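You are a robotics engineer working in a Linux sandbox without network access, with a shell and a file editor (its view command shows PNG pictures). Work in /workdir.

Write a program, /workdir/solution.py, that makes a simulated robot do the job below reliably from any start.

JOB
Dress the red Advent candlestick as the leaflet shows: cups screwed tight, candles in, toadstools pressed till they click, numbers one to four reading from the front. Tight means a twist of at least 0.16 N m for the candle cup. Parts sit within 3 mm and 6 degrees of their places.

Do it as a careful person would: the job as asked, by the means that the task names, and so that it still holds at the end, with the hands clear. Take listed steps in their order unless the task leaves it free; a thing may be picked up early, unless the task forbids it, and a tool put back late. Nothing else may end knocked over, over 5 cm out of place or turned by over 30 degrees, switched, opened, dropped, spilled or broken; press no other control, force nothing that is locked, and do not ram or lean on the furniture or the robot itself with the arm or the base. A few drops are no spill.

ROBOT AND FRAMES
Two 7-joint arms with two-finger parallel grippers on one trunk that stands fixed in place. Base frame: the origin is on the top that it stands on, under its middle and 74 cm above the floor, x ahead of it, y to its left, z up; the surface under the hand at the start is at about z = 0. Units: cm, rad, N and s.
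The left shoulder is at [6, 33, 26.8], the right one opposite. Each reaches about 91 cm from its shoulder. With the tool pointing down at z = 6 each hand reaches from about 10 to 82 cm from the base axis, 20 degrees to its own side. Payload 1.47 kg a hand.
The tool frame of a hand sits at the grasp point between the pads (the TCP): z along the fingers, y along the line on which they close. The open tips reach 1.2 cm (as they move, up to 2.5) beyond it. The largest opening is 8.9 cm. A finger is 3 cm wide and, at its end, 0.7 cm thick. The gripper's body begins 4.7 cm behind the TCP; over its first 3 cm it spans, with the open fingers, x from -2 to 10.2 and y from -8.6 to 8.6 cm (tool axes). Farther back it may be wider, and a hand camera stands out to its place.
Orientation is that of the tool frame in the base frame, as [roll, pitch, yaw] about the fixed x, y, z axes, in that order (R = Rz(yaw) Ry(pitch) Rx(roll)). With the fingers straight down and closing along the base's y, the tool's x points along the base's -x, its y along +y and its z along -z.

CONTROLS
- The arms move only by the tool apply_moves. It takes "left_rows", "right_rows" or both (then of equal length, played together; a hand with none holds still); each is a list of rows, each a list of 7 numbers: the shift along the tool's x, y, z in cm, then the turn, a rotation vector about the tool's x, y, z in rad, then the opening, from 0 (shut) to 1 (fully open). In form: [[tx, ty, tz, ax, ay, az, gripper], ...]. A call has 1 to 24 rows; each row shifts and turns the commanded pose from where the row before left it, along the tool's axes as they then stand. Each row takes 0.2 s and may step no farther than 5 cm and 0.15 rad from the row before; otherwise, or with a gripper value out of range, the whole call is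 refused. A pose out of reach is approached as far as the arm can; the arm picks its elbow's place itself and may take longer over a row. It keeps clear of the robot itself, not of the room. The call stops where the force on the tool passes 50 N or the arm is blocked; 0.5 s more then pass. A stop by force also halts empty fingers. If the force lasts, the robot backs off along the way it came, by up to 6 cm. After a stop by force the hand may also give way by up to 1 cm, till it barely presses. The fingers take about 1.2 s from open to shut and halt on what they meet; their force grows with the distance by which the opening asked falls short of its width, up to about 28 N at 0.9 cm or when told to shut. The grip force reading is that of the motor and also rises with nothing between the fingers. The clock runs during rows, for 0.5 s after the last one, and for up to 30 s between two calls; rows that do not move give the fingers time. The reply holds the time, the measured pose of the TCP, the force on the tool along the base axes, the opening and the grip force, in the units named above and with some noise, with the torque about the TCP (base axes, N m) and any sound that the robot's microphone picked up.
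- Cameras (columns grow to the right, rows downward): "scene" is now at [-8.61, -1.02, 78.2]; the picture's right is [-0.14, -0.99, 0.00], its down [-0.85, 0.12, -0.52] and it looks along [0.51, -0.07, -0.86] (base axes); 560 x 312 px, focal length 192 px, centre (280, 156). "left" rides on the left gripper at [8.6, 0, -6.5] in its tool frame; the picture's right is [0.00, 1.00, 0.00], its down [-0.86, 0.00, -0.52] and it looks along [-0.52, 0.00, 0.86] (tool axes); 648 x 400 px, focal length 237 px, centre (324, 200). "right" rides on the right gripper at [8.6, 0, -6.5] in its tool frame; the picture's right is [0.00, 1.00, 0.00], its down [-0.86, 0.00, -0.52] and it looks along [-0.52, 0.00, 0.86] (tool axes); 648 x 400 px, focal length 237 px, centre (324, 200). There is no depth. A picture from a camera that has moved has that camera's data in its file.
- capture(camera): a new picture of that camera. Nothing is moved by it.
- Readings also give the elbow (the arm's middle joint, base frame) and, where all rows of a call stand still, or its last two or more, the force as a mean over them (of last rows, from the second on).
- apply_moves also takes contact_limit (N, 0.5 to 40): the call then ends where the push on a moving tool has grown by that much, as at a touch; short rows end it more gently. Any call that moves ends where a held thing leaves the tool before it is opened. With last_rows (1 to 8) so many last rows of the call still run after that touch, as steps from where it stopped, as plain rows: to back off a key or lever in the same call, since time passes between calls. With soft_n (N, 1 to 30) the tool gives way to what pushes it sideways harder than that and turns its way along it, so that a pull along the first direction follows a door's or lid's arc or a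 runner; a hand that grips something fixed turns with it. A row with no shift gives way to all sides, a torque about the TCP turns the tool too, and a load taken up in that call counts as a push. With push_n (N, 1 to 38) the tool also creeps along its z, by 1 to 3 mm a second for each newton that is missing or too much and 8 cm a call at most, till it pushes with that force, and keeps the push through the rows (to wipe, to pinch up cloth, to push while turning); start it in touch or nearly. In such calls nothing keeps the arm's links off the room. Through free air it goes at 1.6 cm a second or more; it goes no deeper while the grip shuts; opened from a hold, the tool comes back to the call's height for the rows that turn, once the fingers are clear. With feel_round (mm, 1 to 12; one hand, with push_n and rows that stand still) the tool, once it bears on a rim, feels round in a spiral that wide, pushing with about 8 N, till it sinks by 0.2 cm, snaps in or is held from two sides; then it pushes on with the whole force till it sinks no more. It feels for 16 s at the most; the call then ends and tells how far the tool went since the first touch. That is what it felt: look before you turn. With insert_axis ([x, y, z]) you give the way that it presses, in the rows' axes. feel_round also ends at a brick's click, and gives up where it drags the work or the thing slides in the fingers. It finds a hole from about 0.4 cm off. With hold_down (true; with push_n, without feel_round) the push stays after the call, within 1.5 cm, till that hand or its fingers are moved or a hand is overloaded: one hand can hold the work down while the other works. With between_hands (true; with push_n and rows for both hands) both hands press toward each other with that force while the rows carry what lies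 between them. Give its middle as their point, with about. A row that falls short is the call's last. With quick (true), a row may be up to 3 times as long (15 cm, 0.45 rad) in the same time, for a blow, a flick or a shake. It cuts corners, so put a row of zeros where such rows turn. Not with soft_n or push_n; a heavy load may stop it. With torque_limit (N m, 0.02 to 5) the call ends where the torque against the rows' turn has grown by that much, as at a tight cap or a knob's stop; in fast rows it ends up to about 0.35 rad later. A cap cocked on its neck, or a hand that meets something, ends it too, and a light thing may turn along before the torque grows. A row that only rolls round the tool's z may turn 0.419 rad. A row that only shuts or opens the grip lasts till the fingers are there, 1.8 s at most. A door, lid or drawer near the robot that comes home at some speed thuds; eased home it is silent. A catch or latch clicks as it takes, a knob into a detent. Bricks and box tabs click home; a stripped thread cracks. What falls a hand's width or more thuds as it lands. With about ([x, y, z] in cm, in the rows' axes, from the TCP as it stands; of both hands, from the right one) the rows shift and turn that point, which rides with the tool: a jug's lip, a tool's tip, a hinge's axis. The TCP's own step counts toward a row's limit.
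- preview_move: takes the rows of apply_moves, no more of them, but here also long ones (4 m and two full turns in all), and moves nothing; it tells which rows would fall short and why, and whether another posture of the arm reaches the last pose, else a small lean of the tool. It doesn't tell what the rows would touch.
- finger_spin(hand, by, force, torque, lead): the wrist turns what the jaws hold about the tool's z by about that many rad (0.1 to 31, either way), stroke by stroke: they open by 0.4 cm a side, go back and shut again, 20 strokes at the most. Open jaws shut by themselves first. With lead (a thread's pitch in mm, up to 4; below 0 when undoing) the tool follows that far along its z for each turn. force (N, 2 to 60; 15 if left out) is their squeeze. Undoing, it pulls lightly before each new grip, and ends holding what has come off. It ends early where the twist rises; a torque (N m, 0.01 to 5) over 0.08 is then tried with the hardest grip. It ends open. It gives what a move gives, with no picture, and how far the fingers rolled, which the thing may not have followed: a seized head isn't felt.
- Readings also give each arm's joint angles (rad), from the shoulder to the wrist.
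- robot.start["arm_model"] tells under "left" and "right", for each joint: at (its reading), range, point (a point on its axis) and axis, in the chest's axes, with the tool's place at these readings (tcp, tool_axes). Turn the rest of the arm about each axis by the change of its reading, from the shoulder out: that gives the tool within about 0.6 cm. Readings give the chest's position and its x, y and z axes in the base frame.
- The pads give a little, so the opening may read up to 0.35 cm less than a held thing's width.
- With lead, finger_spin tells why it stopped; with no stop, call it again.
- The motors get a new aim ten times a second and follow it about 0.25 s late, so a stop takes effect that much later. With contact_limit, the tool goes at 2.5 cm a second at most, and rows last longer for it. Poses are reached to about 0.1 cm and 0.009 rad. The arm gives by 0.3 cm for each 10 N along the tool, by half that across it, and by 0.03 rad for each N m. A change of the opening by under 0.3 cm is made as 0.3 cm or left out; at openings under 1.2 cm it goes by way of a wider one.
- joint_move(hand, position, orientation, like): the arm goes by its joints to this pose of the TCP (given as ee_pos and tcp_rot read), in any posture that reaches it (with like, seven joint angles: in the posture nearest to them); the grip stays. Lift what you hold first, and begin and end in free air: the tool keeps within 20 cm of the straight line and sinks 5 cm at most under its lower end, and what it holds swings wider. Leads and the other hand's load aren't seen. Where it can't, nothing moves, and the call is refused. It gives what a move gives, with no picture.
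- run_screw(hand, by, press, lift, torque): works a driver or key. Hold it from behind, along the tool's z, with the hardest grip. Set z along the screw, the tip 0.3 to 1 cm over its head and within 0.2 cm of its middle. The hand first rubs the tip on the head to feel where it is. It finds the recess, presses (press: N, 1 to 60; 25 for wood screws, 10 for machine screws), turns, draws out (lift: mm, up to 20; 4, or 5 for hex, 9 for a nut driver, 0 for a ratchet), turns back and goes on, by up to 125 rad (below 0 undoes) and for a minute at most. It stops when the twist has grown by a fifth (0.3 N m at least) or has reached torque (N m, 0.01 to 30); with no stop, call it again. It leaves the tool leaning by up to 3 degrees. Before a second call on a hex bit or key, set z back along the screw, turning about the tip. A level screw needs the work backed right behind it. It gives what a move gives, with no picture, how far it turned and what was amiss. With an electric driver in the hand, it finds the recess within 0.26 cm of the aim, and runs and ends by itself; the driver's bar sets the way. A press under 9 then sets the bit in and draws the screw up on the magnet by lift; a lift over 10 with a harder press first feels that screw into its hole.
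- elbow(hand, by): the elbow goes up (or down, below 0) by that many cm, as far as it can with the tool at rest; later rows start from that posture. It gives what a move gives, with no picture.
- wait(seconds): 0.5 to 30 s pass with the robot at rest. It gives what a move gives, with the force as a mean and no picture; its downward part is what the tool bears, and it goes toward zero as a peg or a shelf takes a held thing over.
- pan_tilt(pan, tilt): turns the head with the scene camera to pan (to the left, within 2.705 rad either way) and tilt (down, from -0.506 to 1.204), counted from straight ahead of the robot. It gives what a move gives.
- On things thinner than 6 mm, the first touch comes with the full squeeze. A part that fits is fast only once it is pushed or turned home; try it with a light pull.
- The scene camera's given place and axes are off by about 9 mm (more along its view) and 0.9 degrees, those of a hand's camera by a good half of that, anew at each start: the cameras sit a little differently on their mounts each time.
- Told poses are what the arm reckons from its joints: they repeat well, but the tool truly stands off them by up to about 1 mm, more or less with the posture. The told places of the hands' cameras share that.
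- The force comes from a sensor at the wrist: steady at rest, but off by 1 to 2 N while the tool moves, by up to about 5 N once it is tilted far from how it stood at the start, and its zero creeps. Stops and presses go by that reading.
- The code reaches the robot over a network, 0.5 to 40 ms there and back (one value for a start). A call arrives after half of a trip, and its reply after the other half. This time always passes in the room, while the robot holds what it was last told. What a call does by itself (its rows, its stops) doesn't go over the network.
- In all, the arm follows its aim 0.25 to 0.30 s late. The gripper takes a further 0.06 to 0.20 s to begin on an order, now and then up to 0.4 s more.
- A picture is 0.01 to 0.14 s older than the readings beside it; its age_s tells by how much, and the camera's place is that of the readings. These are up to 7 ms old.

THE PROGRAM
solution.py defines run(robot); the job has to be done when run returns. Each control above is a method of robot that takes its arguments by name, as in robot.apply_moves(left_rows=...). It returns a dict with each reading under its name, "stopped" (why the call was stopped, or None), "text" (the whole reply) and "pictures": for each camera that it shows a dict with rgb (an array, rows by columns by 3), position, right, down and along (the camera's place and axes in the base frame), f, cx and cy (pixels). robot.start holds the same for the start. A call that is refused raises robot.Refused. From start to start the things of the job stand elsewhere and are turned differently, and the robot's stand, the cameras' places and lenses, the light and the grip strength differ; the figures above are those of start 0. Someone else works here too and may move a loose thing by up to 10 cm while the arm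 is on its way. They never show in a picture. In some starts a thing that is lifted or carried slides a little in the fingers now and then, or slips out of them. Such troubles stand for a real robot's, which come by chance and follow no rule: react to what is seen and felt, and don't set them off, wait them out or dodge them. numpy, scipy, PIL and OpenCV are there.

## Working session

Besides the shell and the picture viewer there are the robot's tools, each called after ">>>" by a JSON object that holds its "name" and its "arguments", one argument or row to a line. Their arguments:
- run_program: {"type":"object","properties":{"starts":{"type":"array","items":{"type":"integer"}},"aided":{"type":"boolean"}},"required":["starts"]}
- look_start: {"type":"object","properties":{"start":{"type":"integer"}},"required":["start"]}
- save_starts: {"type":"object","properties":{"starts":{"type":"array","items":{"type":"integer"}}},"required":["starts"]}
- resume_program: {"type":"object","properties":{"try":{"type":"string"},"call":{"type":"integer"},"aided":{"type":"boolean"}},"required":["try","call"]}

Start 0 reads:
time_s: 0.0
left_ee_pos: [49.19, 8.77, 34.98]
left_tcp_rot: [3.14, -0.002, -3.141]
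left_contact_force: [0.0, 0.0, 0.0]
left_moment: [0.0, 0.0, 0.0]
left_opening: 8.88
left_grip_force: 0.0
left_joint angles: [0.204, 0.066, 0.321, 1.616, -0.021, 1.464, -2.615]
left_elbow: [12.41, 30.01, 55.7]
right_ee_pos: [39.01, -24.9, 33.63]
right_tcp_rot: [3.141, 0.0, 3.141]
right_contact_force: [0.0, 0.0, 0.0]
right_moment: [0.0, 0.0, 0.0]
right_opening: 8.88
right_grip_force: 0.0
right_joint angles: [1.295, -0.714, -0.726, 2.152, -0.45, 1.564, -2.435]
right_elbow: [4.91, -49.5, 51.5]
chest position: [-0.0, 0.02, 26.79]
chest axes: [[1.0, 0.0, 0.0], [0.0, 1.0, 0.0], [0.0, 0.0, 1.0]]
head pan, tilt: [-0.138, 1.026]
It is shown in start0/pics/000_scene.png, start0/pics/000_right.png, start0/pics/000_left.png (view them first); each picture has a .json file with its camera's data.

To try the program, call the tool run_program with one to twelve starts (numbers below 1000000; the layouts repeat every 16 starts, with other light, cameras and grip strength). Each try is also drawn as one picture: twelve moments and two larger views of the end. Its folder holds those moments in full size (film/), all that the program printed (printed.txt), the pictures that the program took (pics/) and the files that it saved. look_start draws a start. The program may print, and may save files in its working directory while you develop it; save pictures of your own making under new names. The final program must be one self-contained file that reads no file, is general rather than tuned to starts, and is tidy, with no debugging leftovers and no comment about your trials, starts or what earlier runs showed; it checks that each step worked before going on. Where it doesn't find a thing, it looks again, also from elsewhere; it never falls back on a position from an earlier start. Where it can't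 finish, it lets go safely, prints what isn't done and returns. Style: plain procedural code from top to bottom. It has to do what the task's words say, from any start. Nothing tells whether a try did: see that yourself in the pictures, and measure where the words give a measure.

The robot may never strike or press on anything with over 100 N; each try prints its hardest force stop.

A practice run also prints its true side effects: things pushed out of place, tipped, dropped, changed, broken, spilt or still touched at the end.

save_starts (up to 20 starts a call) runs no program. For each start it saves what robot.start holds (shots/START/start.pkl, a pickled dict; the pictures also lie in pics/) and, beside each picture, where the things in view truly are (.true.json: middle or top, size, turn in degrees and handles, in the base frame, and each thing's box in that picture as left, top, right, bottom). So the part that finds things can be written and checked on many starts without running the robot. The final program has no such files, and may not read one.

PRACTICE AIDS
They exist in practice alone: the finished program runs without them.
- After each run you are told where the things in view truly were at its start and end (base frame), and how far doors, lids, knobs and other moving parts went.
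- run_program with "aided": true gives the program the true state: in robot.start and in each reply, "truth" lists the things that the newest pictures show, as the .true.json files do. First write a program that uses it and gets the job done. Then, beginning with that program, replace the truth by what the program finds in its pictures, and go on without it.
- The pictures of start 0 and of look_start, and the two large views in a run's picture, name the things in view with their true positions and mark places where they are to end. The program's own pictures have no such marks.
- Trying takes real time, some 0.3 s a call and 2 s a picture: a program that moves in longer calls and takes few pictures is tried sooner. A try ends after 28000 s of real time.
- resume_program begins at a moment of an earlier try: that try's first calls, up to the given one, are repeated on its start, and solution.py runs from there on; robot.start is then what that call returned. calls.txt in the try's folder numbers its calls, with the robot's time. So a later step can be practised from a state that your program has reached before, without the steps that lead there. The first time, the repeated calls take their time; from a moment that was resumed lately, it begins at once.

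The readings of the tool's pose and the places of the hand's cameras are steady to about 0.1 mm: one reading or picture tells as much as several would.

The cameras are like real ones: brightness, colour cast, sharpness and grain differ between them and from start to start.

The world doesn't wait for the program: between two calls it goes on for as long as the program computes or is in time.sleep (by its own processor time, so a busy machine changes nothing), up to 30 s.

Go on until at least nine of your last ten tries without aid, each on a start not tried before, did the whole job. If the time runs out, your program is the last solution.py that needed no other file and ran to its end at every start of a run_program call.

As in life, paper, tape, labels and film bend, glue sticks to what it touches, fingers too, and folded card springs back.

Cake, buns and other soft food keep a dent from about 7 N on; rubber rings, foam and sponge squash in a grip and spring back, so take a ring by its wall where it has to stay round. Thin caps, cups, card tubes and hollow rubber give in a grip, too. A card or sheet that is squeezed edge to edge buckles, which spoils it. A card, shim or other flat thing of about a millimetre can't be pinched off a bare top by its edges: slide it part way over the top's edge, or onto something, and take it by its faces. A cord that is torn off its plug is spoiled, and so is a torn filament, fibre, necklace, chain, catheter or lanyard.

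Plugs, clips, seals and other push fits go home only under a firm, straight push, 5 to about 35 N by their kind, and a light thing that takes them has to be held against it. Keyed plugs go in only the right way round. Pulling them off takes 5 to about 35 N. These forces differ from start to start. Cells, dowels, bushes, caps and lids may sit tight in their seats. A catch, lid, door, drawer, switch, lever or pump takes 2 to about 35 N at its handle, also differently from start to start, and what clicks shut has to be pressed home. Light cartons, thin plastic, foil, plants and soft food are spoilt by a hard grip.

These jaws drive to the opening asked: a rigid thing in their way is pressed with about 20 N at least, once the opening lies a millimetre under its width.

```bash
cd /workdir; ls -laR . | head -50; for f in start0/pics/*.json; do echo $f; cat $f; echo; done; nproc; python3 -V
```

```text
.:
total 16
drwxr-xr-x  4 agent agent 4096 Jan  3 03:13 .
drwxr-xr-x 22 root  root  4096 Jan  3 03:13 ..
drwxr-xr-x  2 agent agent 4096 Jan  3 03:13 pics
drwxr-xr-x  3 agent agent 4096 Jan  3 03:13 start0

./pics:
total 8
drwxr-xr-x 2 agent agent 4096 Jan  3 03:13 .
drwxr-xr-x 4 agent agent 4096 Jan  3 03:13 ..

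./start0:
total 12
drwxr-xr-x 3 agent agent 4096 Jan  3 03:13 .
drwxr-xr-x 4 agent agent 4096 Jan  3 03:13 ..
drwxr-xr-x 2 agent agent 4096 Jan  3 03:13 pics

./start0/pics:
total 1052
drwxr-xr-x 2 agent agent   4096 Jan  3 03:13 .
drwxr-xr-x 3 agent agent   4096 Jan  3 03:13 ..
-rw-r--r-- 1 agent agent    190 Jan  1  1970 000_left.json
-rw-r--r-- 1 agent agent 373682 Jan  1  1970 000_left.png
-rw-r--r-- 1 agent agent    190 Jan  1  1970 000_right.json
-rw-r--r-- 1 agent agent 403835 Jan  1  1970 000_right.png
-rw-r--r-- 1 agent agent    192 Jan  1  1970 000_scene.json
-rw-r--r-- 1 agent agent 272489 Jan  1  1970 000_scene.png
start0/pics/000_left.json
{"position": [40.42, 8.84, 41.46], "right": [-0.001, 1.0, 0.0016], "down": [0.8569, 0.0001, 0.5153], "along": [0.5153, 0.0018, -0.8569], "f": 236.7, "cx": 324.0, "cy": 200.0, "age_s": 0.067}
start0/pics/000_right.json
{"position": [30.44, -24.93, 39.93], "right": [-0.0004, 1.0, 0.0007], "down": [0.8557, 0.0, 0.5176], "along": [0.5176, 0.0008, -0.8556], "f": 236.7, "cx": 324.0, "cy": 200.0, "age_s": 0.098}
start0/pics/000_scene.json
{"position": [-8.61, -1.02, 78.2], "right": [-0.137, -0.9906, 0.0], "down": [-0.8473, 0.1172, -0.518], "along": [0.5132, -0.071, -0.8554], "f": 192.5, "cx": 280.0, "cy": 156.0, "age_s": 0.066}
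2
Python 3.13.15
```

View /workdir/start0/pics/000_scene.png

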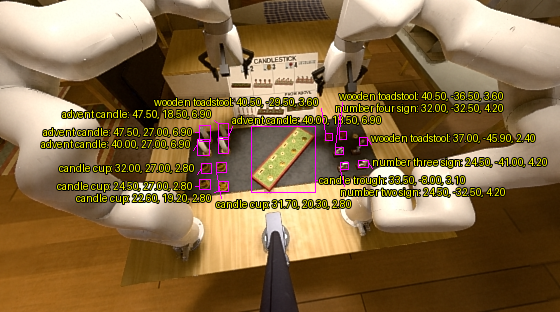

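View /workdir/start0/pics/000_right.png

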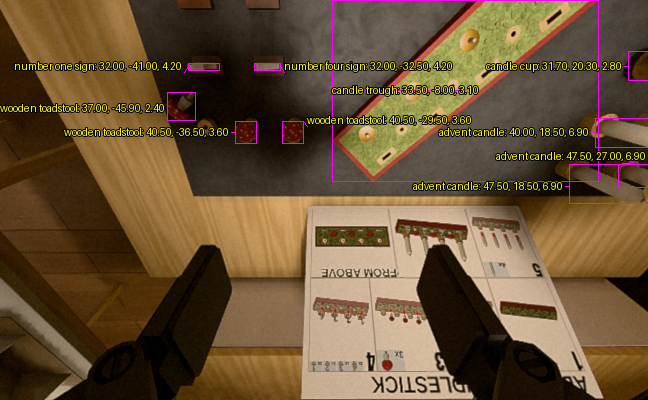

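View /workdir/start0/pics/000_left.png

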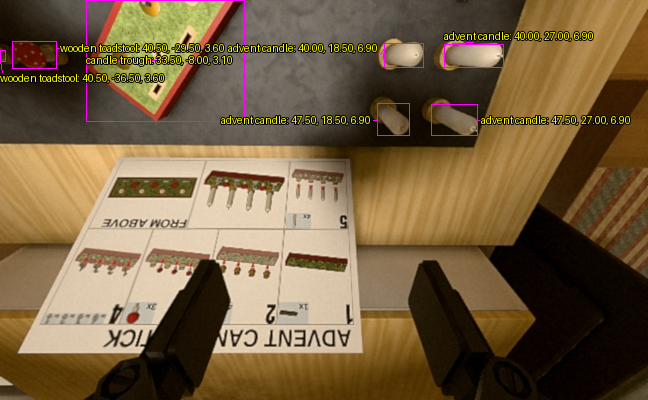

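>>> {"name": "save_starts", "arguments": {
  "starts": [0,1,2,3,4,5,6,7,8,9,10,11,12,13,14,15]
}}

```text
shots/0: start.pkl, pics/000_scene.true.json, pics/000_right.true.json, pics/000_left.true.json
shots/1: start.pkl, pics/000_scene.true.json, pics/000_right.true.json, pics/000_left.true.json
shots/2: start.pkl, pics/000_scene.true.json, pics/000_right.true.json, pics/000_left.true.json
shots/3: start.pkl, pics/000_scene.true.json, pics/000_right.true.json, pics/000_left.true.json
shots/4: start.pkl, pics/000_scene.true.json, pics/000_right.true.json, pics/000_left.true.json
shots/5: start.pkl, pics/000_scene.true.json, pics/000_right.true.json, pics/000_left.true.json
shots/6: start.pkl, pics/000_scene.true.json, pics/000_right.true.json, pics/000_left.true.json
shots/7: start.pkl, pics/000_scene.true.json, pics/000_right.true.json, pics/000_left.true.json
shots/8: start.pkl, pics/000_scene.true.json, pics/000_right.true.json, pics/000_left.true.json
shots/9: start.pkl, pics/000_scene.true.json, pics/000_right.true.json, pics/000_left.true.json
shots/10: start.pkl, pics/000_scene.true.json, pics/000_right.true.json, pics/000_left.true.json
shots/11: start.pkl, pics/000_scene.true.json, pics/000_right.true.json, pics/000_left.true.json
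shots/12: start.pkl, pics/000_scene.true.json, pics/000_right.true.json, pics/000_left.true.json
shots/13: start.pkl, pics/000_scene.true.json, pics/000_right.true.json, pics/000_left.true.json
shots/14: start.pkl, pics/000_scene.true.json, pics/000_right.true.json, pics/000_left.true.json
shots/15: start.pkl, pics/000_scene.true.json, pics/000_right.true.json, pics/000_left.true.json
```

>>> {"name": "look_start", "arguments": {
  "start": 1
}}

```text
time_s: 0.0
left_ee_pos: [35.88, 29.29, 33.33]
left_tcp_rot: [3.14, 0.0, -3.14]
left_contact_force: [0.0, 0.0, 0.0]
left_moment: [0.0, 0.0, 0.0]
left_opening: 8.88
left_grip_force: 0.1
left_joint angles: [0.963, -0.763, -0.557, 2.26, -0.374, 1.564, -2.595]
left_elbow: [-1.41, 48.5, 51.1]
right_ee_pos: [45.64, -7.53, 26.05]
right_tcp_rot: [-3.141, 0.0, -3.142]
right_contact_force: [0.0, 0.0, 0.0]
right_moment: [0.0, 0.0, 0.0]
right_opening: 8.88
right_grip_force: 0.1
right_joint angles: [0.475, -0.014, 0.096, 1.963, 0.002, 1.192, -2.573]
right_elbow: [10.09, -30.4, 56.18]
chest position: [0.01, 0.0, 26.79]
chest axes: [[1.0, 0.0, 0.0], [0.0, 1.0, 0.0], [0.0, 0.0, 1.0]]
head pan, tilt: [0.119, 1.026]
pictures: runs/002_start1/pics/000_scene.png, runs/002_start1/pics/000_right.png, runs/002_start1/pics/000_left.png
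```

```bash
cd /workdir; ls shots/0 shots/0/pics; cat shots/0/pics/000_scene.true.json; python3 -c "
import pickle
d=pickle.load(open('shots/0/start.pkl','rb'))
for k,v in d.items():
    if k=='pictures':
        for c,p in v.items(): print(c,{a:(b.shape if a=='rgb' else b) for a,b in p.items()})
    else: print(k,':',v)
"
```

```text
shots/0:
pics
start.pkl

shots/0/pics:
000_left.json
000_left.png
000_left.true.json
000_right.json
000_right.png
000_right.true.json
000_scene.json
000_scene.png
000_scene.true.json
{"time_s": 0.0, "things": [{"name": "candle trough", "centre": [33.5, -8.0, 3.1], "size": [34.0, 10.0, 4.3], "yaw": 135.0, "tilt": 0, "foot_top_z": [0.9, 5.2], "box": [251, 126, 315, 192]}, {"name": "advent candle", "centre": [40.0, 18.5, 6.9], "size": [2.2, 2.2, 11.9], "yaw": -90.0, "tilt": 0, "foot_top_z": [0.9, 12.8], "box": [218, 137, 228, 153]}, {"name": "advent candle", "centre": [40.0, 27.0, 6.9], "size": [2.2, 2.2, 11.9], "yaw": -90.0, "tilt": 0, "foot_top_z": [0.9, 12.8], "box": [197, 139, 209, 155]}, {"name": "advent candle", "centre": [47.5, 18.5, 6.9], "size": [2.2, 2.2, 11.9], "yaw": -90.0, "tilt": 0, "foot_top_z": [0.9, 12.8], "box": [218, 123, 228, 139]}, {"name": "advent candle", "centre": [47.5, 27.0, 6.9], "size": [2.2, 2.2, 11.9], "yaw": -90.0, "tilt": 0, "foot_top_z": [0.9, 12.8], "box": [199, 125, 210, 141]}, {"name": "number one sign", "centre": [32.0, -41.0, 4.2], "size": [3.0, 0.6, 6.1], "yaw": -90.0, "tilt": 0, "foot_top_z": [1.1, 7.2]}, {"name": "number two sign", "centre": [24.5, -32.5, 4.2], "size": [3.0, 0.6, 6.1], "yaw": -90.0, "tilt": 0, "foot_top_z": [1.1, 7.2], "box": [340, 162, 348, 169]}, {"name": "number three sign", "centre": [24.5, -41.0, 4.2], "size": [3.0, 0.6, 6.1], "yaw": -90.0, "tilt": 0, "foot_top_z": [1.1, 7.2], "box":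 [358, 160, 368, 167]}, {"name": "number four sign", "centre": [32.0, -32.5, 4.2], "size": [3.0, 0.6, 6.1], "yaw": -90.0, "tilt": 0, "foot_top_z": [1.1, 7.2], "box": [335, 147, 343, 154]}, {"name": "candle cup", "centre": [22.6, 19.2, 2.8], "size": [4.0, 4.0, 3.8], "yaw": -105.0, "tilt": 0, "foot_top_z": [0.9, 4.7], "box": [218, 181, 228, 191]}, {"name": "candle cup", "centre": [24.5, 27.0, 2.8], "size": [4.0, 4.0, 3.8], "yaw": -90.0, "tilt": 0, "foot_top_z": [0.9, 4.7], "box": [199, 179, 210, 189]}, {"name": "candle cup", "centre": [31.7, 20.3, 2.8], "size": [4.0, 4.0, 3.8], "yaw": -16.0, "tilt": 0, "foot_top_z": [0.9, 4.7], "box": [216, 162, 226, 172]}, {"name": "candle cup", "centre": [32.0, 27.0, 2.8], "size": [4.0, 4.0, 3.8], "yaw": -90.0, "tilt": 0, "foot_top_z": [0.9, 4.7], "box": [201, 163, 211, 173]}, {"name": "wooden toadstool", "centre": [40.5, -29.5, 3.6], "size": [3.0, 3.0, 5.0], "yaw": -90.0, "tilt": 0, "foot_top_z": [1.1, 6.1], "box": [325, 133, 332, 140]}, {"name": "wooden toadstool", "centre": [40.5, -36.5, 3.6], "size": [3.0, 3.0, 5.0], "yaw": -90.0, "tilt": 0, "foot_top_z": [1.1, 6.1], "box": [339, 131, 346, 139]}, {"name": "wooden toadstool", "centre": [37.0, -45.9, 2.4], "size": [3.0, 3.0, 5.0], "yaw": -142.0, "tilt": 92, "foot_top_z": [0.5, 4.3], "box": [359, 137, 367, 145]}]}stopped : None
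text : time_s: 0.0
left_ee_pos: [49.19, 8.77, 34.98]
left_tcp_rot: [3.14, -0.002, -3.141]
left_contact_force: [0.0, 0.0, 0.0]
left_moment: [0.0, 0.0, 0.0]
left_opening: 8.88
left_grip_force: 0.0
left_joint angles: [0.204, 0.066, 0.321, 1.616, -0.021, 1.464, -2.615]
left_elbow: [12.41, 30.01, 55.7]
right_ee_pos: [39.01, -24.9, 33.63]
right_tcp_rot: [3.141, 0.0, 3.141]
right_contact_force: [0.0, 0.0, 0.0]
right_moment: [0.0, 0.0, 0.0]
right_opening: 8.88
right_grip_force: 0.0
right_joint angles: [1.295, -0.714, -0.726, 2.152, -0.45, 1.564, -2.435]
right_elbow: [4.91, -49.5, 51.5]
chest position: [-0.0, 0.02, 26.79]
chest axes: [[1.0, 0.0, 0.0], [0.0, 1.0, 0.0], [0.0, 0.0, 1.0]]
head pan, tilt: [-0.138, 1.026]
time_s : 0.0
left_ee_pos : [49.19, 8.77, 34.98]
left_tcp_rot : [3.14, -0.002, -3.141]
left_contact_force : [0.0, 0.0, 0.0]
left_moment : [0.0, 0.0, 0.0]
left_opening : 8.88
left_grip_force : 0.0
left_joint angles : [0.204, 0.066, 0.321, 1.616, -0.021, 1.464, -2.615]
left_elbow : [12.41, 30.01, 55.7]
right_ee_pos : [39.01, -24.9, 33.63]
right_tcp_rot : [3.141, 0.0, 3.141]
right_contact_force : [0.0, 0.0, 0.0]
right_moment : [0.0, 0.0, 0.0]
right_opening : 8.88
right_grip_force : 0.0
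right_joint angles : [1.295, -0.714, -0.726, 2.152, -0.45, 1.564, -2.435]
right_elbow : [4.91, -49.5, 51.5]
chest position : [-0.0, 0.02, 26.79]
chest axes : [[1.0, 0.0, 0.0], [0.0, 1.0, 0.0], [0.0, 0.0, 1.0]]
head pan, tilt : [-0.138, 1.026]
scene {'position': array([-8.61, -1.02, 78.2 ]), 'right': array([-0.137 , -0.9906,  0.    ]), 'down': array([-0.8473,  0.1172, -0.518 ]), 'along': array([ 0.5132, -0.071 , -0.8554]), 'f': 192.5, 'cx': 280.0, 'cy': 156.0, 'age_s': 0.066, 'rgb': (312, 560, 3)}
right {'position': array([ 30.44, -24.93,  39.93]), 'right': array([-4.e-04,  1.e+00,  7.e-04]), 'down': array([0.8557, 0.    , 0.5176]), 'along': array([ 5.176e-01,  8.000e-04, -8.556e-01]), 'f': 236.7, 'cx': 324.0, 'cy': 200.0, 'age_s': 0.098, 'rgb': (400, 648, 3)}
left {'position': array([40.42,  8.84, 41.46]), 'right': array([-0.001 ,  1.    ,  0.0016]), 'down': array([8.569e-01, 1.000e-04, 5.153e-01]), 'along': array([ 0.5153,  0.0018, -0.8569]), 'f': 236.7, 'cx': 324.0, 'cy': 200.0, 'age_s': 0.067, 'rgb': (400, 648, 3)}
arm_model : {'left': {'at': [0.20403, 0.0665, 0.32114, 1.61617, -0.02094, 1.46451, -2.61415], 'range': [[-3.05433, 3.05433], [-2.02458, 2.05949], [-3.05433, 3.05433], [-0.05236, 3.15905], [-3.05433, 3.05433], [-1.65806, 3.10669], [-3.05433, 3.05433]], 'point': [[6.0, 33.0, 0.0], [6.0, 33.0, 0.0], [7.91, 32.61, 29.24], [12.44, 29.98, 28.91], [42.68, 12.58, 32.9], [42.68, 12.58, 32.9], [49.23, 8.76, 23.19]], 'axis': [[0.0, 0.0, -1.0], [0.2027, 0.9793, 0.0], [-0.065, 0.0135, -0.9978], [0.5007, 0.8654, -0.021], [-0.8593, 0.4998, 0.1083], [0.5028, 0.8644, -0.0002], [0.002, -0.001, 1.0]], 'slides': [False, False, False, False, False, False, False], 'tcp': [49.2, 8.78, 8.21], 'tool_axes': [[-1.0, -0.0006, 0.002], [-0.0006, 1.0, 0.001], [-0.002, 0.001, -1.0]]}, 'right':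 {'at': [1.29451, -0.71297, -0.72588, 2.15129, -0.4496, 1.56451, -2.43526], 'range': [[-3.05433, 3.05433], [-2.02458, 2.05949], [-3.05433, 3.05433], [-0.05236, 3.15905], [-3.05433, 3.05433], [-1.65806, 3.10669], [-3.05433, 3.05433]], 'point': [[6.0, -33.0, 0.0], [6.0, -33.0, 0.0], [0.77, -51.44, 22.17], [4.93, -49.53, 24.73], [33.21, -29.84, 31.52], [33.21, -29.84, 31.52], [39.0, -24.91, 21.82]], 'axis': [[0.0, 0.0, 1.0], [-0.9621, 0.2728, 0.0], [-0.1785, -0.6293, 0.7564], [-0.5826, 0.6871, 0.4342], [0.7609, 0.6488, -0.0058], [-0.6488, 0.7609, -0.0005], [0.0007, -0.0001, -1.0]], 'slides': [False, False, False, False, False, False, False], 'tcp': [39.01, -24.91, 6.84], 'tool_axes': [[-1.0, 0.0002, -0.0007], [0.0002, 1.0, -0.0001], [0.0007, -0.0001, -1.0]]}}
```

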